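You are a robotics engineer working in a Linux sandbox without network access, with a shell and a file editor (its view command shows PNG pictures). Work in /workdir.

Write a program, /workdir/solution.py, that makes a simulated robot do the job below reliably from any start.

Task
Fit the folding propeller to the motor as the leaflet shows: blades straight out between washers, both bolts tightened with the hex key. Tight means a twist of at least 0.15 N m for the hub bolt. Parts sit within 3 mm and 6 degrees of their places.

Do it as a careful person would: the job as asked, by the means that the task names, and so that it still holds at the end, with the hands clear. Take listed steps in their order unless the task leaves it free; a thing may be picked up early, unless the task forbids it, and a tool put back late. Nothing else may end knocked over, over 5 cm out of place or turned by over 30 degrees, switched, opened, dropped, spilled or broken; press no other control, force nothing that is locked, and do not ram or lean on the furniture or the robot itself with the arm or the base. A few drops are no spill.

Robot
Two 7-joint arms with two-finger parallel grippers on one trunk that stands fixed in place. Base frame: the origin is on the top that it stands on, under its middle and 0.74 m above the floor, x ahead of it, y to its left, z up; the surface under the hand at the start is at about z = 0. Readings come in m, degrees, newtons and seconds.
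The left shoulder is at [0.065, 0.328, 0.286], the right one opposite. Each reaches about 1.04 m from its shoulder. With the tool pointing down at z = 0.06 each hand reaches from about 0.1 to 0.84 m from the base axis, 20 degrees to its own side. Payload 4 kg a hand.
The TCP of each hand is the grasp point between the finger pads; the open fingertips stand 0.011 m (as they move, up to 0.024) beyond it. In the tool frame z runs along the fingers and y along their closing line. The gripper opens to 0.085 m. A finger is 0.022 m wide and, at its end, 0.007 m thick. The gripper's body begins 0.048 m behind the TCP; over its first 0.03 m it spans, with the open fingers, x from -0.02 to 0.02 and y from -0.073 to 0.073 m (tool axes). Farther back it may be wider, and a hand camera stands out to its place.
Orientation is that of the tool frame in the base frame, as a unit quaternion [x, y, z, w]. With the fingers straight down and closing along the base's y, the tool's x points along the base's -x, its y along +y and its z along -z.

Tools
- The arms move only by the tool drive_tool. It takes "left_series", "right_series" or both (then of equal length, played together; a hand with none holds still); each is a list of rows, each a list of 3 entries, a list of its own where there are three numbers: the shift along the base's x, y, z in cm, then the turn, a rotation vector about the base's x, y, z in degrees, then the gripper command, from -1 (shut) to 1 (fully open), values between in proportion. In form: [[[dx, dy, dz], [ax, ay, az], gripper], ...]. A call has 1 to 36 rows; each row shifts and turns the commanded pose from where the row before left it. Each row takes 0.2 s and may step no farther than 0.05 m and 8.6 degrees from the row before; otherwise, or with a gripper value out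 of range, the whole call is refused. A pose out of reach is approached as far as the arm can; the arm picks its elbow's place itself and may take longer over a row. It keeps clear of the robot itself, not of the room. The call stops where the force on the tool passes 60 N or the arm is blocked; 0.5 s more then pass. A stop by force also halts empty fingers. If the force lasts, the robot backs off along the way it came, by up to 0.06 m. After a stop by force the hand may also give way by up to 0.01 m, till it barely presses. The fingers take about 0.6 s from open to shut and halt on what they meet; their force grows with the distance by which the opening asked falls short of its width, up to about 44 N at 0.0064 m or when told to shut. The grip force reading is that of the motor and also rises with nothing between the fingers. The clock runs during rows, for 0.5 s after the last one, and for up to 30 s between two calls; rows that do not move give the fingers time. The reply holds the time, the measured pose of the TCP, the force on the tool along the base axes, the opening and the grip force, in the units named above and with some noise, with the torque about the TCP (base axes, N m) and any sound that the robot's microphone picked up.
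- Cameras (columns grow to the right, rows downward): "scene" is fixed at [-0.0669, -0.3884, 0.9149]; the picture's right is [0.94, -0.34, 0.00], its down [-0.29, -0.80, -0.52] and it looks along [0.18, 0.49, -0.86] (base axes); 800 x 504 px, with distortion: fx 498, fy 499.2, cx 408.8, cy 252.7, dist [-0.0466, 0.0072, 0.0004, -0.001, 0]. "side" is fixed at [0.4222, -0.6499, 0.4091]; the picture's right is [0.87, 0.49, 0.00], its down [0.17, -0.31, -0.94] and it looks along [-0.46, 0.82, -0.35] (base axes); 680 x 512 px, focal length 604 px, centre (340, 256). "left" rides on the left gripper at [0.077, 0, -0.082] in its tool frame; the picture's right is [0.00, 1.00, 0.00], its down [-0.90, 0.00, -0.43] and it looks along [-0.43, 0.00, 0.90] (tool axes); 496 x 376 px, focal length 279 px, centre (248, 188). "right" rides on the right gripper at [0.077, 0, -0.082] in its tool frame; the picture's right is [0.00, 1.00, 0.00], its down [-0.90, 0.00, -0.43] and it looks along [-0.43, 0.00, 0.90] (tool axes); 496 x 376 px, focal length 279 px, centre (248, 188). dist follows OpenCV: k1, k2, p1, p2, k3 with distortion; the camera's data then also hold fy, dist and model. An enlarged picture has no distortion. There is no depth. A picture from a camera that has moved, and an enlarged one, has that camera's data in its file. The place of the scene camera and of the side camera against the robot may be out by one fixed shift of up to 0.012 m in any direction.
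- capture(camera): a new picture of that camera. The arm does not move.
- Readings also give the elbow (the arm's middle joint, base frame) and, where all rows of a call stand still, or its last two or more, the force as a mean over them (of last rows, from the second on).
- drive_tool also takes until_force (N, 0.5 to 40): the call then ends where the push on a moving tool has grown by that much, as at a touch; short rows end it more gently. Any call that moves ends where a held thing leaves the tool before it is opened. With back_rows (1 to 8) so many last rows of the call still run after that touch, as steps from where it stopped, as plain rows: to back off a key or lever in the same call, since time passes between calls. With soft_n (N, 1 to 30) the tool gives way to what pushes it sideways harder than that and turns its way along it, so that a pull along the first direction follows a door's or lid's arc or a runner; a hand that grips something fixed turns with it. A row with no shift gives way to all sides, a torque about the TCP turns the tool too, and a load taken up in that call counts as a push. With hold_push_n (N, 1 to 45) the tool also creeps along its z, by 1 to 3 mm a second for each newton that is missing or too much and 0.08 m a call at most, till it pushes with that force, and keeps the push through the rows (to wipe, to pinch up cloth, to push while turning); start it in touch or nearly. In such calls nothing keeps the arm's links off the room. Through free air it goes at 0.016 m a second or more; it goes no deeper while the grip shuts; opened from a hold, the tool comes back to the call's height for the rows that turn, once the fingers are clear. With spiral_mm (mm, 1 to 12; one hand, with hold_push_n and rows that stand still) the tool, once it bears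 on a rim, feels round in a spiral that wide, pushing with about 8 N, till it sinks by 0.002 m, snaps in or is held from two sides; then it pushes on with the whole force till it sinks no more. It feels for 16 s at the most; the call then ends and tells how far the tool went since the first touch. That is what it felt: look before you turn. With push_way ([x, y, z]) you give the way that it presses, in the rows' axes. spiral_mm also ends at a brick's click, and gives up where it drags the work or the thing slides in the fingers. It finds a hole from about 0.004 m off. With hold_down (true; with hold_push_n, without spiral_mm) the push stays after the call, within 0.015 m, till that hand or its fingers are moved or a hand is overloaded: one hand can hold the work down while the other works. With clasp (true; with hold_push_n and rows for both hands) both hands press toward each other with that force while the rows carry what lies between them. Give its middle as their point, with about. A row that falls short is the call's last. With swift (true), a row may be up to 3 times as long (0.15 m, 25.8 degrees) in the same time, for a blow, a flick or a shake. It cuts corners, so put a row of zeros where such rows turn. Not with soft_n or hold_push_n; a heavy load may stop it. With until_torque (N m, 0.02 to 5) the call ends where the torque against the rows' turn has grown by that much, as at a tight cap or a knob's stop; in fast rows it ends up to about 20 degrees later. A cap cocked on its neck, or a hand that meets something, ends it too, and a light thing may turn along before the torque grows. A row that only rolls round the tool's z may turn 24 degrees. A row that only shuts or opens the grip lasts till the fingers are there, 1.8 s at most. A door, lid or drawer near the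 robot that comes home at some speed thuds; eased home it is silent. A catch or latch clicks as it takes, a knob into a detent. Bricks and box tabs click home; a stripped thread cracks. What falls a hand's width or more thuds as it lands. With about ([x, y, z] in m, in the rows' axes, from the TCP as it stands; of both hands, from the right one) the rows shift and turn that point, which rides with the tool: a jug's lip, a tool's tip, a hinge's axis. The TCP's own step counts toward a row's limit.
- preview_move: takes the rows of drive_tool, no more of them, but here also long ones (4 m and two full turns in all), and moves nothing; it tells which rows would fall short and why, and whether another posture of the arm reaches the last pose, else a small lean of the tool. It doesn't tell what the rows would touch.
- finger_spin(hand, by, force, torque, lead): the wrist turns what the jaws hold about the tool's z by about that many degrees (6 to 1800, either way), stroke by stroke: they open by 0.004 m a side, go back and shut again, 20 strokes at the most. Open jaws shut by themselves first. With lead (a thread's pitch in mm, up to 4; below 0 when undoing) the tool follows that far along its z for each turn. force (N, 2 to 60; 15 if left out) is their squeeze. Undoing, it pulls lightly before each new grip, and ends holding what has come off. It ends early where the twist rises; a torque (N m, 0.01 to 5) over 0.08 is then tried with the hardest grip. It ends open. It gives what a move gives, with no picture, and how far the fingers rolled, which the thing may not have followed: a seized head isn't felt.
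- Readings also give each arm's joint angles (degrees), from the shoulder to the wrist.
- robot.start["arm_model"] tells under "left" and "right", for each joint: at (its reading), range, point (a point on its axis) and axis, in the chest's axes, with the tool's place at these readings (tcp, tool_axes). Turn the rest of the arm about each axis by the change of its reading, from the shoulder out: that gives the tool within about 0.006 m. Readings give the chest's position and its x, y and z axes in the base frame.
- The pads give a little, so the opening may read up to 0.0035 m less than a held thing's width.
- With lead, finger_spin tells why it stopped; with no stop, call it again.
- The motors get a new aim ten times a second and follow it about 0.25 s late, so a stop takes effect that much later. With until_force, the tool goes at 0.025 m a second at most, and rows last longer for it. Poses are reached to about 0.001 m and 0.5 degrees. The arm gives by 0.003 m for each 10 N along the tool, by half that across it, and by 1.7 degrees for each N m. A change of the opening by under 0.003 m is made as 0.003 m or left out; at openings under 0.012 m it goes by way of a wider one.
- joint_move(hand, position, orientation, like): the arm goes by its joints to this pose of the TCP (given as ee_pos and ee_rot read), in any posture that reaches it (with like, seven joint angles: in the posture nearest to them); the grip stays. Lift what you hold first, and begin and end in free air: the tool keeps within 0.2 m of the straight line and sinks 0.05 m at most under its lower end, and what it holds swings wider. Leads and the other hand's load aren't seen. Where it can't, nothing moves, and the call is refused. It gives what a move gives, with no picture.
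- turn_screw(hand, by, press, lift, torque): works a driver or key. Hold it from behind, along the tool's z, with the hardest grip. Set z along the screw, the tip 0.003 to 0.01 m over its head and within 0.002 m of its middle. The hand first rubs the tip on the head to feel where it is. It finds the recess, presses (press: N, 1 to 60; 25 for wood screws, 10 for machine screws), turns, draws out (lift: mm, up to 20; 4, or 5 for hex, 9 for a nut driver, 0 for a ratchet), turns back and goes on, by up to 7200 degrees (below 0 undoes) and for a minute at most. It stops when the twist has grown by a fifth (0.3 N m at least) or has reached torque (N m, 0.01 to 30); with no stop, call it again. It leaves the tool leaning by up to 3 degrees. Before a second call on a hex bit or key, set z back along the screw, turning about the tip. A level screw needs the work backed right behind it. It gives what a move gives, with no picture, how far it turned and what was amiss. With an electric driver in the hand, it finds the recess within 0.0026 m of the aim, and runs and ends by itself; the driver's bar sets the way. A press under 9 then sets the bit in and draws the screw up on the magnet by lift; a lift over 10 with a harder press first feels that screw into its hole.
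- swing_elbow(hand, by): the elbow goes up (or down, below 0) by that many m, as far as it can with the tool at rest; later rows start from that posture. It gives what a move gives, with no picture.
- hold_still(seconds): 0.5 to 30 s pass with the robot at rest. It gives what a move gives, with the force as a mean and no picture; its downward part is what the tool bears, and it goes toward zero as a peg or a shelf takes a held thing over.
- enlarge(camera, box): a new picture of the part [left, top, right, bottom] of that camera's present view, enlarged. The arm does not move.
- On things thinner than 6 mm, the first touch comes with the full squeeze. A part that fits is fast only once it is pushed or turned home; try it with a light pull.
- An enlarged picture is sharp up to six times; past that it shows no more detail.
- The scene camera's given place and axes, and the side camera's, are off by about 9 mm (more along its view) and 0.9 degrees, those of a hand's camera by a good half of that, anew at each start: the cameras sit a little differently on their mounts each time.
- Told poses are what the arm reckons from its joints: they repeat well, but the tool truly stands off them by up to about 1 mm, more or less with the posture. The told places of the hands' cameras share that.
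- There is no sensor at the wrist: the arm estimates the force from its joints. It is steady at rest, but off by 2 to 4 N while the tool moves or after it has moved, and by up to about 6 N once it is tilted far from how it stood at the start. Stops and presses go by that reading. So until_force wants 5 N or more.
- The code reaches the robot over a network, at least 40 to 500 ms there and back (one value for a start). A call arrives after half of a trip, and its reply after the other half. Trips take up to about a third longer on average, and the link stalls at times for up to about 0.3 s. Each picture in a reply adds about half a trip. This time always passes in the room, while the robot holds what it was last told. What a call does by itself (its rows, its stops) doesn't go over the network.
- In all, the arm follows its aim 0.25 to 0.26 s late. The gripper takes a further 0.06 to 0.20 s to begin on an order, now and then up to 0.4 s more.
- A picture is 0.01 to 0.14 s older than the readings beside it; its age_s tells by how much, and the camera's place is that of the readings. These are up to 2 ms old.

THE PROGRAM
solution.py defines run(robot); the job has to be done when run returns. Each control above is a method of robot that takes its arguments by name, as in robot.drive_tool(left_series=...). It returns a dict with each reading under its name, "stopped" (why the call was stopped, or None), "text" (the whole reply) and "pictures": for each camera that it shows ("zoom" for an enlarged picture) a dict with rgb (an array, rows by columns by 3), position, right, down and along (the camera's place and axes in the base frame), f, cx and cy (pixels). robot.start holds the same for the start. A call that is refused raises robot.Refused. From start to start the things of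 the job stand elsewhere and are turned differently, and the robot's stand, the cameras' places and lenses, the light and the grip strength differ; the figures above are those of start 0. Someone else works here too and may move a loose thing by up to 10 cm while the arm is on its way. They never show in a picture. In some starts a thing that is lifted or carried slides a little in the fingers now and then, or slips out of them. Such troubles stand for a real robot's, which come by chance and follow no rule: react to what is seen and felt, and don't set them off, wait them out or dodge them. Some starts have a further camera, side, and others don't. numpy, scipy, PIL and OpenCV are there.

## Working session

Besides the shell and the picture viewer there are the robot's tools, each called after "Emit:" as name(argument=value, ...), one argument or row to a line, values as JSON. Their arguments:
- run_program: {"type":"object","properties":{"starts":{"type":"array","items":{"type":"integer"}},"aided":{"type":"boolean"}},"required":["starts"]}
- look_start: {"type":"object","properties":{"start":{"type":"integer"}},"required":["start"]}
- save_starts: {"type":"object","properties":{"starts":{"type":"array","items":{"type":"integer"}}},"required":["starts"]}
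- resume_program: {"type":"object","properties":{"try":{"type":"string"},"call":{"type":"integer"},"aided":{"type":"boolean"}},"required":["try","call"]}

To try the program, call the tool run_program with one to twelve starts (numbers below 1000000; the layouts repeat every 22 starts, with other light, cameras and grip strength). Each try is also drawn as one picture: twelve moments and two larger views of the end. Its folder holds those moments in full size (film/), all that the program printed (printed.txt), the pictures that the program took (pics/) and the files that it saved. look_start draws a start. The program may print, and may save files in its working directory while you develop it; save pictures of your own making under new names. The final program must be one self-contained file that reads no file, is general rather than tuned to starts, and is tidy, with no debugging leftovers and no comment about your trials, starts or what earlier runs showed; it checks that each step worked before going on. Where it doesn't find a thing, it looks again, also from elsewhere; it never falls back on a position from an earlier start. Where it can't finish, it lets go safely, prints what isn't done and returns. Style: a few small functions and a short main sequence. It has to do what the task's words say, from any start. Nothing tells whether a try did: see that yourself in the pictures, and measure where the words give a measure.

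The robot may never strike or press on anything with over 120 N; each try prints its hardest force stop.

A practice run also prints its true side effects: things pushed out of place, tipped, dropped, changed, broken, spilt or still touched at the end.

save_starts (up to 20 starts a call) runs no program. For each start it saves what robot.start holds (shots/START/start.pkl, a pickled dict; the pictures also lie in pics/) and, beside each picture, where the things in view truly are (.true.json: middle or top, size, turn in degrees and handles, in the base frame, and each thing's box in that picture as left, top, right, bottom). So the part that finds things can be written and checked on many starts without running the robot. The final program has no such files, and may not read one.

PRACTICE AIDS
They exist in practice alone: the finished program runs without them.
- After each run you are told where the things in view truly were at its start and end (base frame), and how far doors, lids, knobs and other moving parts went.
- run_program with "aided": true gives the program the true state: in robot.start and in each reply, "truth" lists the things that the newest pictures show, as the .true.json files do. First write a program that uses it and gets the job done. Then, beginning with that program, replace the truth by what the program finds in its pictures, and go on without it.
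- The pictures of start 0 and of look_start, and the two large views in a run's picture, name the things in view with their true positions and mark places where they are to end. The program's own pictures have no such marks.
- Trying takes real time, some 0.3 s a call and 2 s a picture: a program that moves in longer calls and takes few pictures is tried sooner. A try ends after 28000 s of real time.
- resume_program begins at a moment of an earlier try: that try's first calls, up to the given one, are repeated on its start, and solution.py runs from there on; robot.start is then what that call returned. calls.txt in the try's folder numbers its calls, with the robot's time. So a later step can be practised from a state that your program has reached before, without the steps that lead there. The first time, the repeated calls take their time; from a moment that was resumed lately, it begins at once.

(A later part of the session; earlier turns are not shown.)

```bash
cd /workdir/dev; cat src/d_arms.py src/e_room.py src/f_planning.py
```

```text
# ---------------------------------------------------------------- arms

OPEN = 85.0
PARKED = np.array([32.0, -32, 95, 75, -25, 95, 0])      # upper arm leaning away from the work


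def camera_pose(picture):
    T = np.eye(4)
    T[:3, :3] = Rotation.from_matrix(np.c_[picture["right"], picture["down"], picture["along"]]).as_matrix()
    T[:3, 3] = 1000 * np.asarray(picture["position"])
    return T


class Chain:
    """Forward and inverse kinematics of one arm."""

    def __init__(self, start, side):
        model, chest = start["arm_model"][side], 1000 * np.array(start["chest position"])
        self.read_at, self.limits = np.array(model["at"]), np.array(model["range"])
        self.pivots = 1000 * np.array(model["point"]) + chest
        self.axes = np.array(model["axis"]) / norm(model["axis"], axis=1)[:, None]
        self.tool = pose(1000 * np.array(model["tcp"]) + chest,
                         Rotation.from_matrix(np.transpose(model["tool_axes"])).as_rotvec(degrees=True))
        (self.upright,), (pivots,), (axes,) = self.forward(np.zeros((1, 7)))
        self.senses = np.sign(axes.sum(1))
        self.shoulder = np.r_[pivots[0, :2], pivots[1, 2]]
        self.lengths = np.diff([*pivots[[1, 3, 5], 2], self.upright[2, 3]])

    def forward(self, postures):
        """Tool poses, joint places and joint axes for rows of joint angles."""
        T, pivots, axes = np.tile(np.eye(4), (len(postures), 1, 1)), [], []
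        for pivot, axis, angles in zip(self.pivots, self.axes, (postures - self.read_at).T):
            pivots.append(T[:, :3, :3] @ pivot + T[:, :3, 3])
            axes.append(T[:, :3, :3] @ axis)
            T[:, :3, :3] = T[:, :3, :3] @ rotations(axis, angles)
            T[:, :3, 3] = pivots[-1] - T[:, :3, :3] @ pivot
        return T @ self.tool, np.stack(pivots, 1), np.stack(axes, 1)

    def postures(self, T, swivels=np.arange(-75, 76, 15)):
        """Joint angles that reach T, for each elbow swivel and branch, or None beyond reach."""
        upper, fore, hand = self.lengths
        wrist = T[:3, 3] - hand * T[:3, 2] - self.shoulder
        line = wrist / norm(wrist)
        foot = (upper ** 2 - fore ** 2 + wrist @ wrist) / (2 * norm(wrist))
        if abs(foot) >= upper:
            return None
        up = np.array([-1e-3, 0, 1]) - line[2] * line
        elbow = foot * line + np.sqrt(upper ** 2 - foot ** 2) * rotations(line, swivels) @ (up / norm(up))
        y, z, rows = (0, 1, 0), (0, 0, 1), []
        for front in (1, -1):
            q1, q2 = heading(front * elbow.T), front * np.degrees(np.arccos((elbow[:, 2] / upper).clip(-1, 1)))
            R = rotations(z, q1) @ rotations(y, q2)
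            forearm = np.einsum("nji,nj->in", R, wrist - elbow)
            q3, q4 = heading(forearm), np.degrees(np.arctan2(norm(forearm[:2], axis=0), forearm[2]))
            W = (R @ rotations(z, q3) @ rotations(y, q4)).transpose(0, 2, 1) @ T[:3, :3] @ self.upright[:3, :3].T
            for bend in (1, -1):
                q6 = bend * np.degrees(np.arccos(W[:, 2, 2].clip(-1, 1)))
                rows.append(np.c_[q1, q2, q3, q4, heading(bend * W[:, :2, 2].T), q6,
                                  heading(bend * (W[:, 2, :2] * (-1, 1)).T)])
        return self.polished(np.vstack(rows) * self.senses, T)

    def polished(self, postures, T, steps=2):
        """Newton steps from postures that nearly reach the pose T, or each its own."""
        for _ in range(steps):
            tools, pivots, axes = self.forward(postures)
            turn = np.cross(tools[:, :3, :3], T[..., :3, :3], axis=-2).sum(2) / 2
            error = np.c_[(T[..., :3, 3] - tools[:, :3, 3]) / 300, turn]
            slope = np.dstack([np.cross(axes, tools[:, None, :3, 3] - pivots) / 300, axes])
            pull = np.linalg.solve(slope.transpose(0, 2, 1) @ slope + 1e-3 * np.eye(6), error[..., None])
            postures = postures + np.degrees(slope @ pull)[..., 0]
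        return (postures + 180) % 360 - 180

    def slack(self, postures):
        """How far each posture is from the nearest end of a joint."""
        return np.minimum(postures - self.limits[:, 0], self.limits[:, 1] - postures).min(-1)

    def column(self):
        """Balls for the base and shoulder, which never move."""
        x, y, z = self.shoulder
        return np.vstack([beads((x, y, 0), (x, y, z), 47), beads((x - 35, y, 20), (x - 35, y, 70), 33)])

    def links(self, pivots):
        """Balls for the upper arm (the first eight) and the forearm, for each set of joint places."""
        upper = np.linspace(pivots[:, 1], pivots[:, 3], 9, axis=1)[:, 1:]
        fore = np.linspace(pivots[:, 3], pivots[:, 5], 8, axis=1)[:, 1:]
        radii = np.r_[56, 52, 48, 48, 48, 48, 52, 60, 52, 46, 42, 42, 42, 44, 48]
        return np.dstack([np.hstack([upper, fore]), np.tile(radii, (len(pivots), 1))])

    def balls(self, posture):
        """Balls round the whole arm and its hand."""
        (tool,), pivots, _ = self.forward(posture[None])
        wrist, middle, tip = put(tool, [(0, 0, -self.lengths[2]), (25, 0, -130), (0, 0, -10)])
        return np.vstack([self.column(), self.links(pivots)[0], beads(wrist, middle, 50), beads(middle, tip, 85)])


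class Arm:
    """One arm with its gripper and camera."""

    def __init__(self, robot, side):
        self.robot, self.side, self.chain = robot, side, Chain(robot.start, side)
        self.grip = 1.0
        self.part, self.in_hand = None, None        # what it holds, and its pose in the tool's frame
        self.least_gap = 0.0                        # fingers closer than this have lost it
        self.note(robot.start)
        self.aim = self.tool                        # the commanded pose
        self.mount = inv(self.tool) @ camera_pose(robot.start["pictures"][side])

    @property
    def busy(self):
        return bool(np.abs(self.joints - PARKED).max() > 12)

    @property
    def held(self):
        """The pose of what the hand holds."""
        return self.tool @ self.in_hand

    def note(self, reply):
        def read(name):
            return np.array(reply[f"{self.side}_{name}"], float)

        self.tool = pose(1000 * read("ee_pos"), Rotation.from_quat(read("ee_rot")).as_rotvec(degrees=True))
        self.joints, self.gap = read("joint angles"), 1000 * read("finger_gap")
        self.force, self.moment = read("ft_force"), read("moment")

    def call(self, control, path=(), **arguments):
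        """Runs a control that commands the poses of a path. Gives why it was stopped, or None."""
        reply = getattr(self.robot, control)(**arguments)
        self.note(reply)
        stopped, path = reply["stopped"], [self.aim, *path]
        self.aim = min(path, key=self.miss) if stopped else path[-1]
        if self.miss(self.aim) > 4 or stopped and "measured" in stopped:
            self.aim = self.tool
        if self.part:
            self.part.pose = self.held
            if self.gap < self.least_gap:
                lost, self.part = self.part, None
                raise Lost(lost)
        return stopped

    def miss(self, T):
        return norm(step_between(self.tool, T) * (1, 1, 1, 2, 2, 2))

    def drive(self, steps, **options):
        steps = np.array(steps, float)
        rows = [[(step[:3] / 10).tolist(), step[3:].tolist(), self.grip] for step in steps]
        path = accumulate(np.repeat(steps / 10, 10, axis=0), nudged, initial=self.aim)
        return self.call("drive_tool", path, **{f"{self.side}_series": rows}, **options)

    def move(self, T, stride=12.0, **options):
        """Goes straight to the pose T, by at most stride mm in each row."""
        step = step_between(self.aim, T)
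        count = min(36, int(max(norm(step[:3]) / stride, norm(step[3:]) / 5)) + 1)
        return self.drive([step / count] * count, **options)

    def bring(self, T, **options):
        """Takes what the hand holds straight to the pose T."""
        return self.move(T @ inv(self.in_hand), **options)

    def rise_to(self, z):
        self.move(at(z=max(0, z - self.aim[2, 3])) @ self.aim)

    def swing(self, posture):
        T = self.chain.forward(posture[None])[0][0]
        return self.call("joint_move", [T], hand=self.side, position=(T[:3, 3] / 1000).tolist(),
                         orientation=Rotation.from_matrix(T[:3, :3]).as_quat().tolist(), like=posture.tolist())

    def jaws(self, gap):
        grip = float(np.clip(2 * gap / OPEN - 1, -1, 1))
        if grip != self.grip:
            self.grip = grip
            self.drive([np.zeros(6)])

    def view(self, picture):
        view = View(picture, self.tool @ self.mount)
        view.hand = [put(self.tool, solid) for solid in finger_solids(self.gap)]
        return view

    def snap(self):
        return self.view(self.robot.capture(camera=self.side)["pictures"][self.side])

    def zoom(self, point, radius):
        """An enlarged picture of what lies within radius of a point."""
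        whole = self.wide_view
        whole.camera = self.tool @ self.mount
        half = whole.size / whole.size[1] * np.clip(radius * whole.scale(point), 32, whole.size[1] / 2 - 1)
        middle = np.clip(whole.project(np.asarray(point, float)), half, whole.size - half)
        box = np.r_[middle - half, middle + half].round().astype(int).tolist()
        return self.view(self.robot.enlarge(camera=self.side, box=box)["pictures"]["zoom"])

    def calibrate(self):
        """Finds how the camera really sits on the hand, from how it sees the finger pads."""
        self.wide_view, told = self.snap(), self.mount[:3, :3]
        for gap in (66, 58, 74, 66):
            self.jaws(gap)
            self.call("hold_still", seconds=0.5)
            view = self.zoom(self.tool[:3, 3], gap / 2 + 12)
            view.hand = []
            guesses = [at(*view.camera[:3, 2] * depth) @ self.tool for depth in range(-16, 17, 2)]
            fit = match(view, pad_marks(self.gap), guesses, 20, (4, 4, 4, 0.7, 0.7, 0.7))
            self.mount = inv(fit.pose) @ view.camera
            if fit.quality > 0.85:
                return
            self.mount[:3, :3] = told
        raise Trouble(f"the {self.side} camera does not show the fingers clearly")


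# ---------------------------------------------------------------- room

FAR = 25.0                  # clearances beyond this are all alike
SELF_MARGIN = 13.0          # what the robot keeps between its own parts
ZONE = (-220.0, 560.0)      # the arms stay between these x
HEADROOM = 135.0            # upper arms and forearms stay above all that lies on the table


class Thing:
    """A shape at a pose."""

    def __init__(self, shape, T):
        self.shape, self.pose = shape, T
        self.step = None        # the step that has brought it to its seat
        self.tight = False

    def solids(self):
        return self.shape.placed(self.pose)

    def middle(self):
        return put(self.pose, self.shape.points.mean(0))

    def balls(self, margin):
        points = put(self.pose, self.shape.points)
        return np.c_[points, np.full(len(points), 20.0 if self.shape is LEAFLET else margin)]


class Room:
    """The arms, and all that is known to stand round them."""

    def __init__(self, robot):
        self.arms = [Arm(robot, "left"), Arm(robot, "right")]
        self.things = []
        self.table = None           # the corners of the top
        self.unknown = 285.0        # things not yet found may stand this high
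        self.setbacks = 0           # failures since the last step that worked

    def every(self, shape):
        return [thing for thing in self.things if thing.shape is shape]

    def the(self, shape):
        return self.every(shape)[0]

    def other(self, arm):
        return self.arms[arm is self.arms[0]]

    def lacks(self, shape):
        return len(self.every(shape)) < COUNT[shape]

    def add(self, shape, poses):
        """Takes in new things at these poses, till none of that shape is lacking."""
        poses = iter(poses)
        while self.lacks(shape) and (T := next(poses, None)) is not None:
            thing = Thing(shape, T)
            if all(norm(thing.middle() - known.middle()) > 12 for known in self.every(shape)):
                self.things.append(thing)

    def solids(self, but=None):
        return [solid for thing in self.things if thing is not but for solid in thing.solids()]

    def from_edge(self, point):
        """How far a point is inside the edge of the table."""
        return cv2.pointPolygonTest(self.table, (float(point[0]), float(point[1])), True)

    def on_table(self, point, margin=-10.0):
        return self.from_edge(point) > margin

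    def level(self, point):
        """The height of the table, the rig's plate or the tray under a point."""
        plates = [(put(inv(base.pose), point), base.shape.boxes[0]) for base in self.every(RIG) + self.every(TRAY)]
        return max([box[2] + box[5] for p, box in plates if (abs(p - box[:3]) < box[3:6])[:2].all()], default=0.0)

    def robot_solids(self):
        """The parts of the robot that stand on the table."""
        columns = [rod(52, 0, 330, *arm.chain.shoulder[:2]) for arm in self.arms]
        return columns + [rod(52, 0, 45), block((-120, 67), (-32, 32), (85, 112)), rod(40, 0, 90)]


def box_clearance(T, boxes, balls, floor):
    """How far boxes in the frame T are from the balls and from a level floor."""
    lowest = (put(T, boxes[:, :3])[:, 2] - boxes[:, 3:6] @ abs(T[2, :3]) - boxes[:, 6]).min()
    balls = balls[balls[:, 2] + balls[:, 3] > lowest - FAR]
    local, sizes = (balls[:, :3] - T[:3, 3]) @ T[:3, :3], boxes[:, 3:6] + boxes[:, 6:]
    room = balls[:, 3:] + FAR
    near = ((local > (boxes[:, :3] - sizes).min(0) - room) & (local < (boxes[:, :3] + sizes).max(0) + room)).all(1)
    return min(lowest - floor, (box_distance(local[near], boxes) - balls[near, 3]).min(initial=FAR))


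class Space:
    """The free space round one arm, with the other arm in a given posture."""

    def __init__(self, room, arm, margin=0.0, other=PARKED, without=None):
        self.room, self.arm, self.floor = room, arm, room.unknown if margin else 0.0
        self.known = {}     # stops that have been worked out
        robot = np.vstack([MAST, room.other(arm).chain.balls(other)]) + (0, 0, 0, SELF_MARGIN)
        things = [thing.balls(margin) for thing in room.things if thing is not without]
        self.column = arm.chain.column() + (0, 0, 0, SELF_MARGIN)
        self.balls = np.vstack([robot, self.column, *things])
        self.tall = np.vstack([robot, *(thing.balls(margin) for thing in room.every(LEAFLET))])

    def for_hand(self, T, boxes):
        x = put(T, boxes[:, :3])[:, 0]
        return min(box_clearance(T, boxes, self.balls, self.floor), x.min() - 40 - ZONE[0], ZONE[1] - 40 - x.max())

    def for_links(self, postures, boxes):
        """For each posture, the clearance of the upper arm and the forearm."""
        tools, pivots, _ = self.arm.chain.forward(postures)
        links = self.arm.chain.links(pivots)
        middles, radii = links[..., :3], links[..., 3]

        def to_balls(balls):
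            return (cdist(middles.reshape(-1, 3), balls[:, :3]) - balls[:, 3]).min(1).reshape(radii.shape)

        upper = (middles[:, :8] - tools[:, None, :3, 3]) @ tools[:, :3, :3]
        to_hand = box_distance(upper.reshape(-1, 3), boxes).reshape(-1, 8) - SELF_MARGIN
        x, z = middles[..., 0], middles[..., 2]
        around = np.minimum.reduce([to_balls(self.tall), x - ZONE[0], ZONE[1] - x, z - HEADROOM])
        return np.hstack([around - radii, to_hand - radii[:, :8], (to_balls(self.column) - radii)[:, 8:]]).min(1)

    def on_the_way(self, postures):
        """The least clearance of the arm, its hand and what it holds, over a row of postures."""
        arm, boxes = self.arm, hand_boxes(self.arm.gap)
        least = min(self.for_links(postures, boxes).min(), arm.chain.slack(postures).min())
        tools, pivots, _ = arm.chain.forward(postures)
        for T, links in zip(tools, arm.chain.links(pivots)):
            least = min(least, self.for_hand(T, boxes))
            if arm.part:
                balls = np.vstack([self.balls, links + (0, 0, 0, SELF_MARGIN)])
                least = min(least, box_clearance(T @ arm.in_hand, arm.part.shape.boxes, balls, self.floor),
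                            (self.room.from_edge(T[:, 3]) - 90) / 3)
            if least < -FAR:
                break
        return least


# ---------------------------------------------------------------- planning

RISE = 60.0         # each pick and each placing begins this far above its pose
LOOKING = 46.0      # there the fingers open this wide, for the camera to see between them
TILTS = (0, 15, 25, 35, 45, -15, -30)
TIP_IN_SIGHT = ((0, -15), (-10, -15), (-8, -8), (0, -25))       # place along the key's handle, and tilt
LYING = pose((-BOLT_LONG / 2, 0, 6.5), (0, 90, 0))      # a bolt on its side, the head toward +x
TIPPED = pose((-BOLT_LONG / 2, 0, 3.1), (0, 74.6, 0))   # the same, resting on its tip as well

# in_hand: the part's pose in the tool's frame; drop: how far above its seat the part is let go
Grasp = namedtuple("Grasp", "in_hand width opening drop merit")
Stop = namedtuple("Stop", "merit arm grasp pose posture")       # pose: the part's, turned as the hand meets it
Move = namedtuple("Move", "merit first second")                 # the stops at which a part is picked and set down


def finest(options):
    """The option of the highest merit, or None."""
    return max(filter(None, options), key=lambda option: option[0], default=None)


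def grasp(point, yaw, tilt, sink, width, merit=0.0, spare=12.0, drop=0.0, inward=None, part=at()):
    """Fingers either side of a point. Their lowest corner is sink below it, and inward from it along their tips."""
    sine, cosine = abs(np.sin(np.radians(tilt))), np.cos(np.radians(tilt))
    inward = inward or min(11.0, 0.5 * sink / max(sine, 1e-6))
    contact = (np.sign(tilt) * (inward - 11), 0, finger_reach(width) - (sink - inward * sine) / cosine)
    tool = at(*point, yaw) @ pointing_down(tilt) @ at(*np.negative(contact))
    return Grasp(inv(tool) @ part, width, width + spare, drop, merit - abs(tilt - 25) / 8 - 4 * (tilt < 0))


def raising_grasps():
    """Slanted grasps of a bolt's head that clear the ground both while it lies and when it stands."""
    for tilt, spare in product((45, 50, 55, 60, -30, -35, -40, -45), (10, 6)):
        inward, merit = 22 - 5 / np.cos(np.radians(tilt)), spare / 2 - 5 - abs(abs(tilt - 10) - 45) / 3
        yield grasp((0, 0, SHANK + 1.5), 0, tilt, inward * abs(np.sin(np.radians(tilt))), 13, merit, spare, 1.5, inward)


def shifting_grasps():
    """Grasps of a lying bolt: across its head, end to end, and across its shank."""
    for way, tilt, spare in product((0, 180), (*TILTS, 55), (10, 6)):
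        for skew in (0, -25, 25):
            yield grasp((6, 0, 13), way + skew, tilt, 9.5, 13, spare / 2 - 5 - abs(skew) / 4, spare + abs(skew) / 12, part=LYING)
        yield grasp((0, 0, 13), way + 90, tilt, 10.5, BOLT_LONG, spare / 2 - 7, spare, part=LYING)
        if tilt == 0:
            yield grasp((-10.5, 0, 10.5), way, tilt, 7.5, 8, spare / 2 - 7, spare, part=LYING)


def grasps(shape, start, goal):
    """The ways to hold a part that is to go from one pose to another."""
    if shape is WASHER and lies_flat(start):
        return [grasp((0, 0, WASHER_THICK), 0, 0, 1.7, 30, spare=8)]
    if shape is WASHER:
        return [grasp((0, 0, WASHER_THICK), 0, tilt, 4.5, 30, drop=3) for tilt in TILTS]
    if shape is BLADE:
        return [grasp((0, 0, ROOT_THICK), way + skew, tilt, 6, 32, -abs(skew) / 10)
                for way, skew, tilt in product((0, 180), (0, -20, 20), TILTS)]
    if shape is PLATE:
        return [grasp((x, 0, PLATE_THICK), 0, tilt, 5, 34, -abs(x) / 8) for x, tilt in product((0, -18, 18), TILTS)]
    if shape is BOLT and slant(start) > 45:
        return list(shifting_grasps() if slant(goal) > 45 else raising_grasps())
    if shape is BOLT:
        return [grasp((0, 0, BOLT_LONG), 0, tilt, 7, 13) for tilt in TILTS]
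    return [grasp((x, 0, KEY_LONG), 0, tilt, 20, 18, x / 5) for x, tilt in TIP_IN_SIGHT]


def lies_flat(T):
    """Whether a washer at this pose has the table or a base plate right under it."""
    return T[2, 3] < RIG_TOP + 1 and slant(T) < 5


def effort(a, b):
    """What it takes from a merit to go from one posture to another."""
    return np.abs(a - b) @ (1, 1, 1, 1, 1, 1, 0.3) / 60


def postures_for(space, poses, gap):
    """The postures at poses[0] from which the hand can pass through all the poses, each after its merit.

    A merit is 0 at best. After setbacks, chance has a say in it, so that the next plan is another one.
    """
    chain, boxes = space.arm.chain, hand_boxes(gap)
    clearance = 9.0
    for T in poses[::-1]:
        clearance = min(clearance, space.for_hand(T, boxes) if T[2, 2] < 0 else 0)
        if clearance < 0.5:
            return []
    sequence = [chain.postures(T) for T in poses]
    if any(postures is None for postures in sequence):
        return []
    slack = np.min([chain.slack(postures) for postures in sequence], 0)
    jump = np.abs(np.diff(sequence, axis=0)).max((0, 2), initial=0)
    rows = np.flatnonzero((slack > 4) & (jump < 45))
    if len(rows) == 0:
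        return []
    links = np.min([space.for_links(postures[rows], boxes) for postures in (sequence[0], sequence[-1])], 0)
    elbow = chain.forward(sequence[0])[1][:, 3, 2]
    merits = np.minimum(slack[rows] - 20, 0) / 4 + np.minimum(links - FAR, 0) / 5 + (elbow[rows] - elbow.max()) / 40
    merits += np.sqrt(clearance) - 3 - 3 * (sequence[0][rows, 5] < 0) - 3 * (sequence[0][rows, 1] < 0)
    return list(zip(merits[links >= 2] - space.room.setbacks * DICE.random(), sequence[0][rows[links >= 2]]))


def stops_at(space, shape, T, grip):
    """Ways for a hand to meet a part at the pose T with this grasp."""
    def strain(turned):
        wrist = put(turned @ inv(grip.in_hand), (0, 0, -space.arm.chain.lengths[2]))
        return abs(norm(wrist - space.arm.chain.shoulder) - 420) + DICE.normal(0, 20 * space.room.setbacks)

    def by_turn():
        turns = [T @ at(yaw=spin) for spin in shape.spins]
        for turned in sorted((S for S in turns if abs(S[2, :3] @ grip.in_hand[1, :3]) < 0.13), key=strain):
            tools = [at(z=z) @ turned @ inv(grip.in_hand) for z in (RISE, RISE / 2, 0)]
            found = postures_for(space, tools, grip.opening)
            if found and space.for_hand(tools[0], hand_boxes(LOOKING)) > 0:
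                yield [Stop(merit + grip.merit, space.arm, grip, turned, posture) for merit, posture in found]
                if max(merit for merit, _ in found) > -1.5:
                    return

    case = (T.tobytes(), grip.in_hand.tobytes(), grip.opening)
    if case not in space.known:
        space.known[case] = sum(islice(by_turn(), 6), [])
    return space.known[case]


def best_move(spaces, shape, start, goal):
    """The best move of a part from one pose to another, by either arm, or None."""
    best, choices = None, product(spaces, grasps(shape, start, goal))
    for space, grip in sorted(choices, key=lambda choice: (-choice[1].merit, -choice[0].arm.busy)):
        if best and 2 * grip.merit < best.merit + 6:
            break
        firsts = stops_at(space, shape, start, grip)
        for second in firsts and stops_at(space, shape, at(z=grip.drop) @ goal, grip):
            merits = [first.merit for first in firsts] - effort(np.array([first.posture for first in firsts]), second.posture)
            best = finest([best, Move(merits.max() + second.merit, firsts[merits.argmax()], second)])
    return best


def resting_places(room, thing):
    """Free places on the table, between a part and the robot's front, where it can be put down to be taken anew."""
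    balls = np.vstack([MAST, *(arm.chain.column() for arm in room.arms), *(t.balls(0) for t in room.things)])
    for share in DICE.random(1000):
        x, y = share * thing.middle()[:2] + (1 - share) * np.array([250, 0]) + DICE.normal(0, 90, 2)
        T = at(x, y, 0, DICE.uniform(0, 360)) @ (LYING if thing.shape is BOLT else at())
        corners = put(T, thing.shape.points[::9])
        if (all(60 < point[0] < 380 and room.on_table(point, 40) for point in corners)
                and min(box_distance(put(inv(T), balls[:, :3]), thing.shape.boxes) - balls[:, 3]) > 25):
            yield T


def plan_move(room, thing, goals):
    """A move that takes a part to a goal, or else to a place on the way. Or None."""
    shape, spaces = thing.shape, [Space(room, arm, without=thing) for arm in room.arms]
    direct, relays = finest(best_move(spaces, shape, thing.pose, goal) for goal in goals), []
    if direct or shape is BOLT and slant(thing.pose) < 45:
        return direct
    for place in islice(resting_places(room, thing), 60):
        there = best_move(spaces, shape, thing.pose, place)
        onward = there and finest(best_move(spaces, shape, place, goal) for goal in goals)
        if onward:
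            relays.append(there._replace(merit=there.merit + onward.merit))
        if len(relays) == 4:
            break
    return finest(relays)


def steadied(arm, postures, rows):
    """Postures near the given ones in which the held part's pose has these third rows: its slant and its height."""
    held = arm.chain.forward(postures)[0] @ arm.in_hand
    up = (held[:, :3, :3] @ rows[:, :3, None])[..., 0]
    axes = np.cross(up, (0, 0, 1)) + 1e-9
    lean = np.arctan2(norm(axes, axis=1), up[:, 2]) / norm(axes, axis=1)
    held[:, :3, :3], held[:, 2, 3] = Rotation.from_rotvec(axes * lean[:, None]).as_matrix() @ held[:, :3, :3], rows[:, 3]
    return arm.chain.polished(postures, held @ inv(arm.in_hand), 4)


def leg(arm, a, b, steady):
    """Postures from a to b, straight in the joints or, if steady, evenly in the held part's slant and height."""
    postures = np.linspace(a, b, int(np.abs(b - a) @ (9, 9, 7, 7, 5, 5, 3) / 15) + 2)
    if not steady:
        return postures
    first, last = arm.chain.forward(np.array([a, b]))[0] @ arm.in_hand
    return steadied(arm, postures, np.linspace(first[2], last[2], len(postures)))


def route(space, start, goal, steady):
    """Legs that lead from one posture to another through free space, or None."""
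    def free(a, b):
        postures = leg(arm, a, b, steady)
        return np.abs(np.diff(postures, axis=0)).max() < 12 and space.on_the_way(postures) >= least

    def shortened(path):
        reach = next((i for i in range(len(path) - 1, 1, -1) if free(path[0], path[i])), 1)
        return [leg(arm, path[0], path[reach], steady)] + (shortened(path[reach:]) if reach + 1 < len(path) else [])

    arm, trees = space.arm, [[[start]], [[goal]]]       # each tree a list of paths from its root
    least = min(0.0, *(space.on_the_way(posture[None]) for posture in (start, goal))) - 0.5
    for attempt in range(300 if steady else 600):
        grown, other = trees[attempt % 2], trees[1 - attempt % 2]
        path = grown[0]
        if attempt:
            aim = start + DICE.random() * (goal - start) + DICE.normal(0, 15 + attempt / 12, 7)
            path = min(grown, key=lambda p: norm(p[-1] - aim))
            aim = path[-1] + (aim - path[-1]) * min(1, DICE.uniform(15, 60) / norm(aim - path[-1]))
            if steady:
                row = (arm.chain.forward(grown[0][0][None])[0] @ arm.in_hand)[:, 2]
                aim = steadied(arm, aim[None], row + (0, 0, 0, DICE.uniform(0, 30 + attempt)))[0]
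            if not free(path[-1], aim):
                continue
            path = path + [aim]
            grown.append(path)
        back = min(other, key=lambda p: norm(p[-1] - path[-1]))
        if free(path[-1], back[-1]):
            whole = path + back[::-1]
            return shortened(whole[::-1] if attempt % 2 else whole)
    return None


def waypoints(chain, postures):
    """Those postures of a leg between which the joints can go straight, and the tool does nearly so."""
    tools, direct = (chain.forward(p)[0] for p in (postures, np.linspace(postures[0], postures[-1], len(postures))))
    half = len(postures) // 2
    stray = (norm(direct - tools, axis=1) @ (50, 50, 50, 1)).max()
    bulge = norm(direct[half, :3, 3] - direct[[0, -1], :3, 3].mean(0))
    if half < 2 or stray < 18 and bulge < 35 and np.abs(postures[-1] - postures[0]).max() < 130:
        return [postures[-1]]
    return waypoints(chain, postures[:half + 1]) + waypoints(chain, postures[half:])


def travel(room, arm, goal):
    """Takes an arm to a posture, after parking the other one. What it holds is carried level where that can be."""
    other = room.other(arm)
    if goal is not PARKED and other.busy:
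        travel(room, other, PARKED)
    for _ in range(4):
        space = Space(room, arm, 15, other.joints, arm.part)
        legs = arm.part and route(space, arm.joints, goal, True) or route(space, arm.joints, goal, False)
        if not legs:
            break
        with suppress(arm.robot.Refused):
            for posture in [posture for postures in legs for posture in waypoints(arm.chain, postures)]:
                if stopped := arm.swing(posture):
                    raise Trouble(f"the {arm.side} arm was stopped on its way: {stopped}")
            return
    raise Trouble(f"the {arm.side} arm finds no free way")
```

```bash
cd /workdir/dev; cat src/g_finding.py src/h_handling.py
```

```text
# ---------------------------------------------------------------- finding

LOOKOUTS = [[(190, 600, 480), (190, 130, 480)], [(300, 260, 480), (60, 560, 500), (70, 110, 520)]]    # for the left arm
FLAT = (6, 6, 0.2, 0.05, 0.05, 4)       # the doubt in the pose of a thing that lies on a known level


def lookout(room, arm, place):
    """The best posture that has the arm's camera look down from a place, between its merit and the arm. Or None."""
    space, options = Space(room, arm, 15), []
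    for yaw, lean in product(range(0, 360, 45), (0, -12)):
        bonus = 3 * arm.busy + lean / 4 - 6 * np.sqrt(np.sin(np.radians(yaw / 2)))
        found = postures_for(space, [at(*place, yaw) @ pointing_down(25.6 + lean) @ at(*-arm.mount[:3, 3])], OPEN)
        options += [(merit + bonus - effort(posture, arm.joints) / 2, posture, arm) for merit, posture in found]
    return finest(options)


def outlooks(room, near=None):
    """Takes a camera to one lookout after another, first to those round a place. Yields its arm at each."""
    close = [] if near is None else [(room.arms, at(*near[:2]) @ (*p, 1)) for p in ((0, 0, 300), *circle(90, 330, corners=4))]
    far = [([arm], np.multiply(place, (1, side, 1)))
           for places in LOOKOUTS for arm, side in zip(room.arms, (1, -1)) for place in places]
    for arms, place in close + far:
        if found := finest(lookout(room, arm, place[:3]) for arm in arms):
            _, posture, arm = found
            arm.jaws(OPEN)
            travel(room, arm, posture)
            yield arm


def masked(room, view):
    view.hand += room.robot_solids()
    return view


def blobs(view, colour, z):
    """The middles of the patches of a colour that are as large as a fingernail, taken to be at height z."""
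    _, _, stats, middles = cv2.connectedComponentsWithStats(view.colours[colour].astype(np.uint8))
    points = [view.ground(middle, z) for middle in middles[1:]]
    return [p for p, area in zip(points, stats[1:, 4]) if 150 < area / view.scale(p) ** 2 < 4000]


def painted_things(room, views, shape):
    """The poses at which the views show a painted shape on the table, the clearest first."""
    colour, marks = shape.paint[0]
    seeds, fits = [p for view in views for p in blobs(view, colour, marks[0, 2] + TRAY_TOP * (shape is KEY))], []
    for seed in filter(room.on_table, seeds):
        poses = [at(*seed, yaw) @ at(*-marks.mean(0)) for yaw in range(0, 360, 3)]
        if agreement(views, shape, np.array(poses)).max() > 0.65:
            score, T = best_painted(views, shape, poses, 3)
            fit = max((match(view, shape, [T], 5, FLAT) for view in views), key=lambda f: f.quality * min(f.seen, 100))
            if score > 0.75 and fit.quality > 0.6:
                fits.append((score + fit.quality, fit.pose))
    return [T for _, T in sorted(fits, key=lambda fit: -fit[0])]


def find_leaflet(room, views):
    """The leaflet stands behind the motor, on the side to which the tray has the key."""
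    behind = at(*room.the(RIG).pose[:3, 3], heading(room.the(TRAY).pose[:, 0]))
    poses = [behind @ at(*DICE.uniform((40, -220, 0, -35), (320, 220, 0, 35))) for _ in range(20000)]
    score, T = best_painted(views, LEAFLET, poses, 14)
    return [T] if score > 0.7 else []


def table_outline(views):
    """The corners of the green top, as far as the views show it."""
    pixels = [np.argwhere(cv2.erode(view.colours["green"], np.ones((7, 7))))[::7, ::-1] for view in views]
    return cv2.convexHull(np.float32([view.ground(p, 0)[:2] for view, some in zip(views, pixels) for p in some]))


def survey(room):
    """Looks the table over from above, till all the large things are found."""
    large, views = (RIG, TRAY, KEY, BLADE, PLATE), []
    for arm in outlooks(room):
        views.append(masked(room, arm.snap()))
        if len(views) < 4:
            continue
        room.table = table_outline(views)
        for shape in filter(room.lacks, large):
            room.add(shape, painted_things(room, views, shape))
        if room.every(RIG) and room.every(TRAY) and room.lacks(LEAFLET):
            room.add(LEAFLET, find_leaflet(room, views))
        if not any(map(room.lacks, (*large, LEAFLET))):
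            break
    if any(map(room.lacks, (RIG, TRAY, LEAFLET))):
        raise Trouble("the motor, the tray and the leaflet are not all to be seen")
    room.unknown = 45.0


def spots(view, mask, size):
    """The pixels where something of about this size stands out from its ground, the plainest first."""
    span = size * view.scale(view.ground(view.centre, 0))
    odd = norm(view.rgb - cv2.medianBlur(view.rgb, 2 * int(1.2 * span) + 1).astype(np.float32), axis=2)
    odd = cv2.GaussianBlur(odd * (mask <= RIG_TOP), (0, 0), span / 4)
    peaks = np.argwhere((odd == cv2.dilate(odd, np.ones((int(span / 1.5),) * 2))) & (odd > 9))
    return sorted(peaks[:, ::-1], key=lambda p: -odd[p[1], p[0]])[:10]


def is_empty(view, sleeve):
    """An empty sleeve shows its black bore."""
    top = sleeve @ at(z=SLEEVE_TOP - TRAY_TOP)
    inside = view.brightness(put(top, np.vstack([circle(radius, 0) for radius in (1, 2, 3, 4)])))
    return np.percentile(inside, 20) < 0.65 * np.median(view.brightness(put(top, circle(12, 0))))


def likeness(view, shape, fit, mask):
    """How surely a fit shows a washer or a bolt: both are lighter than the ground round them."""
    light, shade = (np.median(view.brightness(put(fit.pose, marks))) for _, marks in shape.paint)
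    lighter, in_sight = min(light / shade - 1, 0.5), view.shows(put(fit.pose, shape.points), mask).mean()
    return (min(fit.quality, 0.35 + 1.5 * lighter) + lighter / 4) * min(1, in_sight / 0.8)


def stray_fit(room, view, shape, place, hidden):
    """The likeliest pose in which a washer or a bolt has come to rest about a place, after its likeness."""
    ground, mask = at(*place[:2], room.level(place)), view.cover(view.hand + hidden)
    if shape is BOLT:
        trials = [(at(yaw=yaw) @ T, (*FLAT[:5], 10)) for yaw in range(0, 360, 20) for T in (LYING, TIPPED)]
    else:
        trials = [(at(yaw=yaw) @ pose((0, 0, 5.6), (0, 22, 0)), (6, 6, 1, 5, 5, 1)) for yaw in ROUND[::3]] + [(at(), FLAT)]
    fits = [refine(view, shape, slide(view, shape, ground @ T, mask, 9)[1], mask, doubt) for T, doubt in trials]
    return max(((likeness(view, shape, fit, mask) + 0.06 * (slant(fit.pose) < 3), fit.pose) for fit in fits), key=lambda f: f[0])


def small_things(room, arm, view, shape):
    """Yields the poses of the washers or bolts that an enlarged view shows: the seated ones, then the stray ones."""
    for seat in (room.the(TRAY).pose @ T for T in (PEGS if shape is WASHER else SLEEVES)):
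        fit = match(view, shape, [seat], 3, FLAT)
        if fit.quality > 0.7 and fit.seen > 20 and (shape is WASHER or not is_empty(view, seat)):
            yield fit.pose
    hidden = room.solids()
    places = [view.ground(pixel, 8) for pixel in spots(view, view.cover(view.hand + hidden), 30 if shape is WASHER else 18)]
    strays = [stray_fit(room, view, shape, place, hidden) for place in filter(room.on_table, places)]
    for sure, T in sorted(strays, key=lambda stray: -stray[0]):
        if sure > 0.5:
            place = Thing(shape, T).middle()
            sure, T = stray_fit(room, arm.zoom(place, 30), shape, place, hidden)
            if sure > 0.63:
                yield T


def search(room, shape, near):
    """Looks for the lacking things of a shape, first about a place, then all over the table."""
    for arm in outlooks(room, near):
        whole = masked(room, arm.snap())
        if shape not in (WASHER, BOLT):
            whole.hand += room.solids()
            room.add(shape, painted_things(room, [whole], shape))
        for tile in sorted(product((-1, 0, 1), repeat=2), key=norm) if shape in (WASHER, BOLT) else ():
            place = whole.ground(whole.centre + tile * whole.size / 3, 0) if any(tile) else near
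            if room.lacks(shape) and room.on_table(place, -60):
                room.add(shape, small_things(room, arm, masked(room, arm.zoom(place, 115)), shape))
        if not room.lacks(shape):
            return
    raise Trouble(f"a {shape.name} is nowhere to be seen")


def survey_tray(room):
    """Measures the tray from close by, and finds the washers and bolts."""
    tray = room.the(TRAY)
    arm = next(outlooks(room, put(tray.pose, (-85, 0, 0))))
    view = masked(room, arm.zoom(put(tray.pose, (-85, 0, TRAY_TOP)), 115))
    fit = match(view, TRAY, [tray.pose], 12, FLAT)
    if fit.quality > 0.6:
        tray.pose = fit.pose
    for shape in (WASHER, BOLT):
        room.add(shape, small_things(room, arm, view, shape))
    for shape in filter(room.lacks, COUNT):
        search(room, shape, tray.middle())


# ---------------------------------------------------------------- handling

PECKS = [(0, 0)] * 2 + [tuple(p[:2]) for r in (1, 2, 3) for p in circle(0.9 * r, 0, corners=6 * r)]


def close_up(arm, thing):
    """An enlarged picture of the part of a thing that the fingers hold."""
    top = ROOT_THICK if thing.shape is BLADE else thing.shape.boxes[:, 2].max()
    return arm.zoom(put(thing.pose, (0, 0, top)), {BLADE: 70, PLATE: 55, KEY: 55}.get(thing.shape, 28))


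def look_again(room, arm, thing):
    """Measures a thing anew from close by."""
    arm.jaws(LOOKING)
    view, hidden = close_up(arm, thing), room.solids(but=thing)
    if thing.shape in (WASHER, BOLT) and slant(thing.pose) > 3:
        sure, T = stray_fit(room, view, thing.shape, thing.middle(), hidden)
    else:
        T, sure, _ = match(view, thing.shape, [thing.pose], 8, (*FLAT[:5], 0.01 if thing.shape.spins is ROUND else 4), hidden)
    if sure < 0.55:
        raise Lost(thing)
    thing.pose = T


def feel_down(arm, depth):
    """Lowers the hand till it, or what it holds, touches. Tells whether it did within the depth."""
    return bool(arm.move(at(z=-depth) @ arm.aim, stride=1.5, until_force=7))


def pick(room, thing, stop):
    """Takes a part up. Gives the stop at which it can be put back."""
    arm, grip = stop.arm, stop.grasp
    arm.jaws(LOOKING)
    travel(room, arm, stop.posture)
    look_again(room, arm, thing)
    change = min((step_between(stop.pose, thing.pose @ at(yaw=spin)) for spin in thing.shape.spins), key=lambda s: norm(s[3:]))
    if norm(change[:3]) > 9 or norm(change[3:]) > 12:
        raise Trouble(f"the {thing.shape.name} has moved")
    thing.pose = nudged(stop.pose, change)
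    tool = thing.pose @ inv(grip.in_hand)
    arm.jaws(grip.opening)
    try:
        arm.move(at(z=14) @ tool)
        if thing.shape is WASHER and lies_flat(thing.pose):
            feel_down(arm, 18)
            arm.rise_to(arm.tool[2, 3] + 1.5)
        elif feel_down(arm, 14) and arm.tool[2, 3] > tool[2, 3] + 2.5:
            raise Trouble(f"the fingers met something above the {thing.shape.name}")
        arm.jaws(0)
        if abs(arm.gap + 1 - grip.width) > 4:
            arm.jaws(grip.opening)
            raise Lost(thing)
        arm.part, arm.in_hand, arm.least_gap, thing.step = thing, inv(arm.tool) @ thing.pose, arm.gap - 4, None
        return stop._replace(pose=at(z=grip.drop) @ arm.held)
    finally:
        arm.move(at(z=RISE) @ tool)


def marks_of(base):
    return put(base.pose, np.vstack([loop for loop, _ in MARKS[base.shape].rims]))


def base_at(room, T):
    """The thing that has a seat at the pose T, or None for a plain place."""
    bases = [plate for plate in room.every(PLATE) if plate.step] + [room.the(RIG), room.the(TRAY)]
    return next((base for base in bases if norm(marks_of(base)[:, :2] - T[:2, 3], axis=1).min() < 25), None)


def seat_on(base, T):
    """The pose T in the frame of a base, centred on the hole or post that it is meant for."""
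    seat = inv(base.pose) @ T
    for centre in (loop.mean(0)[:2] for loop, _ in MARKS[base.shape].rims):
        if norm(centre - seat[:2, 3]) < 8:
            seat[:2, 3] = centre
    return seat


def vantage(room, arm, marks, T):
    """A pose near T for the held part, at which the camera sees the marks past it."""
    space, view, part = Space(room, arm, without=arm.part), arm.wide_view, arm.part

    def sight(S):
        tool = S @ inv(arm.in_hand)
        view.camera = tool @ arm.mount
        solids = [put(tool, solid) for solid in finger_solids(arm.gap)] + part.shape.placed(S) + room.solids(but=part)
        return min(view.shows(marks + (0, 0, 0.5), view.cover(solids, 1)).mean(), 0.45) - distance(S, T) / 400

    poses = [T] + [at(*shift) @ T for radius in (20, 40, 60) for shift in circle(radius, 0, corners=12)]
    return next(S for S in sorted(poses, key=sight, reverse=True)
                if S is T or space.on_the_way(arm.chain.polished(arm.joints[None], S @ inv(arm.in_hand))) > 3)


def check_hold(arm):
    """Measures how the part sits in the fingers.

    The key's dark tip hardly shows in one picture, so it takes the mean of several, which blurs the ground behind it.
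    """
    shape, views = arm.part.shape, [close_up(arm, arm.part)]
    for _ in range(3 if shape is KEY else 0):
        arm.bring(arm.aim @ arm.in_hand @ at(-4))
        views.append(close_up(arm, arm.part))
    views[-1].smooth = np.mean([view.smooth for view in views], 0)
    pads = arm.tool @ at(z=15)
    guesses = [pads @ pose(turn=(0, droop, 0)) @ inv(pads) @ arm.held for droop in range(-15, 16, 3)]
    fit = match(views[-1], shape, guesses, 8, (3, 3, 1, 3, 3, 0.01 if shape.spins is ROUND else 2))
    if fit.quality > 0.5:
        arm.in_hand = inv(arm.tool) @ fit.pose


def line_up(room, arm, base, seat):
    """Measures the held part and the base that has its seat. Gives the height at which it is clear of the base."""
    goal, marks = base.pose @ seat, marks_of(base)
    marks = marks[norm(marks[:, :2] - goal[:2, 3], axis=1) < (70 if base.shape is not TRAY else 10)]
    clear = max(marks[:, 2].max() - goal[2, 3], 0) + 4
    arm.bring(vantage(room, arm, marks, at(z=clear + 4) @ goal))
    view = arm.zoom(marks.mean(0), np.ptp(marks[:, :2], axis=0).max() / 2 + 18)
    fit = match(view, MARKS[base.shape], [base.pose], 6, (4, 4, 0.05, 0.01, 0.01, 0.5), room.solids(but=base))
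    if fit.quality > 0.6:
        base.pose = fit.pose
    check_hold(arm)
    return clear


def lower_onto(room, arm, goal):
    """Lowers the held part to its goal, feeling round for the seat where it catches. Gives the goal as found."""
    base = base_at(room, goal)
    if not base:
        arm.bring(at(z=14) @ goal)
        feel_down(arm, 15)
        return goal
    seat = seat_on(base, goal)
    for attempt, peck in enumerate(PECKS):
        if attempt in (0, 1, 8, 20):
            clear = line_up(room, arm, base, seat)
        above = at(*peck, clear) @ base.pose @ seat
        arm.bring(above)
        feel_down(arm, clear + 1)
        if arm.held[2, 3] < goal[2, 3] + max(1.8, 0.6 * (clear - 4)):
            return base.pose @ seat
        arm.bring(above)
    raise Trouble(f"the {arm.part.shape.name} does not go onto its seat")


def set_down(room, stop):
    arm, part = stop.arm, stop.arm.part
    travel(room, arm, stop.posture)
    height, goal = arm.tool[2, 3], stop.pose
    try:
        with suppress(Lost):        # it may have dropped into its seat
            goal = lower_onto(room, arm, goal)
        part.pose, arm.part = at(z=-stop.grasp.drop) @ goal, None
        arm.jaws(stop.grasp.opening)
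    finally:
        arm.rise_to(height)
    look_again(room, arm, part)


def carry(room, thing, move):
    """Takes a part from one stop to another. If it can't be set down there, it goes back."""
    back = pick(room, thing, move.first)
    try:
        set_down(room, move.second)
    except Trouble:
        if back.arm.part:
            set_down(room, back)
        raise


def free_sleeves(room):
    sleeves = [room.the(TRAY).pose @ T for T in SLEEVES]
    return [T for T in sleeves if all(distance(T, bolt.pose) > 5 for bolt in room.every(BOLT))]


def fit_part(room, step):
    """Moves a loose part to its seat, or a step toward it."""
    shape, goal = step.shape, room.the(step.base).pose @ step.seat
    loose = [thing for thing in room.every(shape) if not thing.step]
    for thing in sorted(loose, key=lambda thing: distance(thing.pose, goal) + 30 * slant(thing.pose)):
        if move := plan_move(room, thing, free_sleeves(room) if shape is BOLT and slant(thing.pose) > 45 else [goal]):
            carry(room, thing, move)
            goal = room.the(step.base).pose @ step.seat
            turn = min(norm(step_between(goal, thing.pose @ at(yaw=spin))[3:]) for spin in shape.spins)
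            if distance(goal, thing.pose) < 2.5 and turn < {BLADE: 1.5, PLATE: 3}.get(shape, 10):
                thing.step = step.number
            return
    raise Trouble(f"neither arm can bring a {shape.name} to its place")
```

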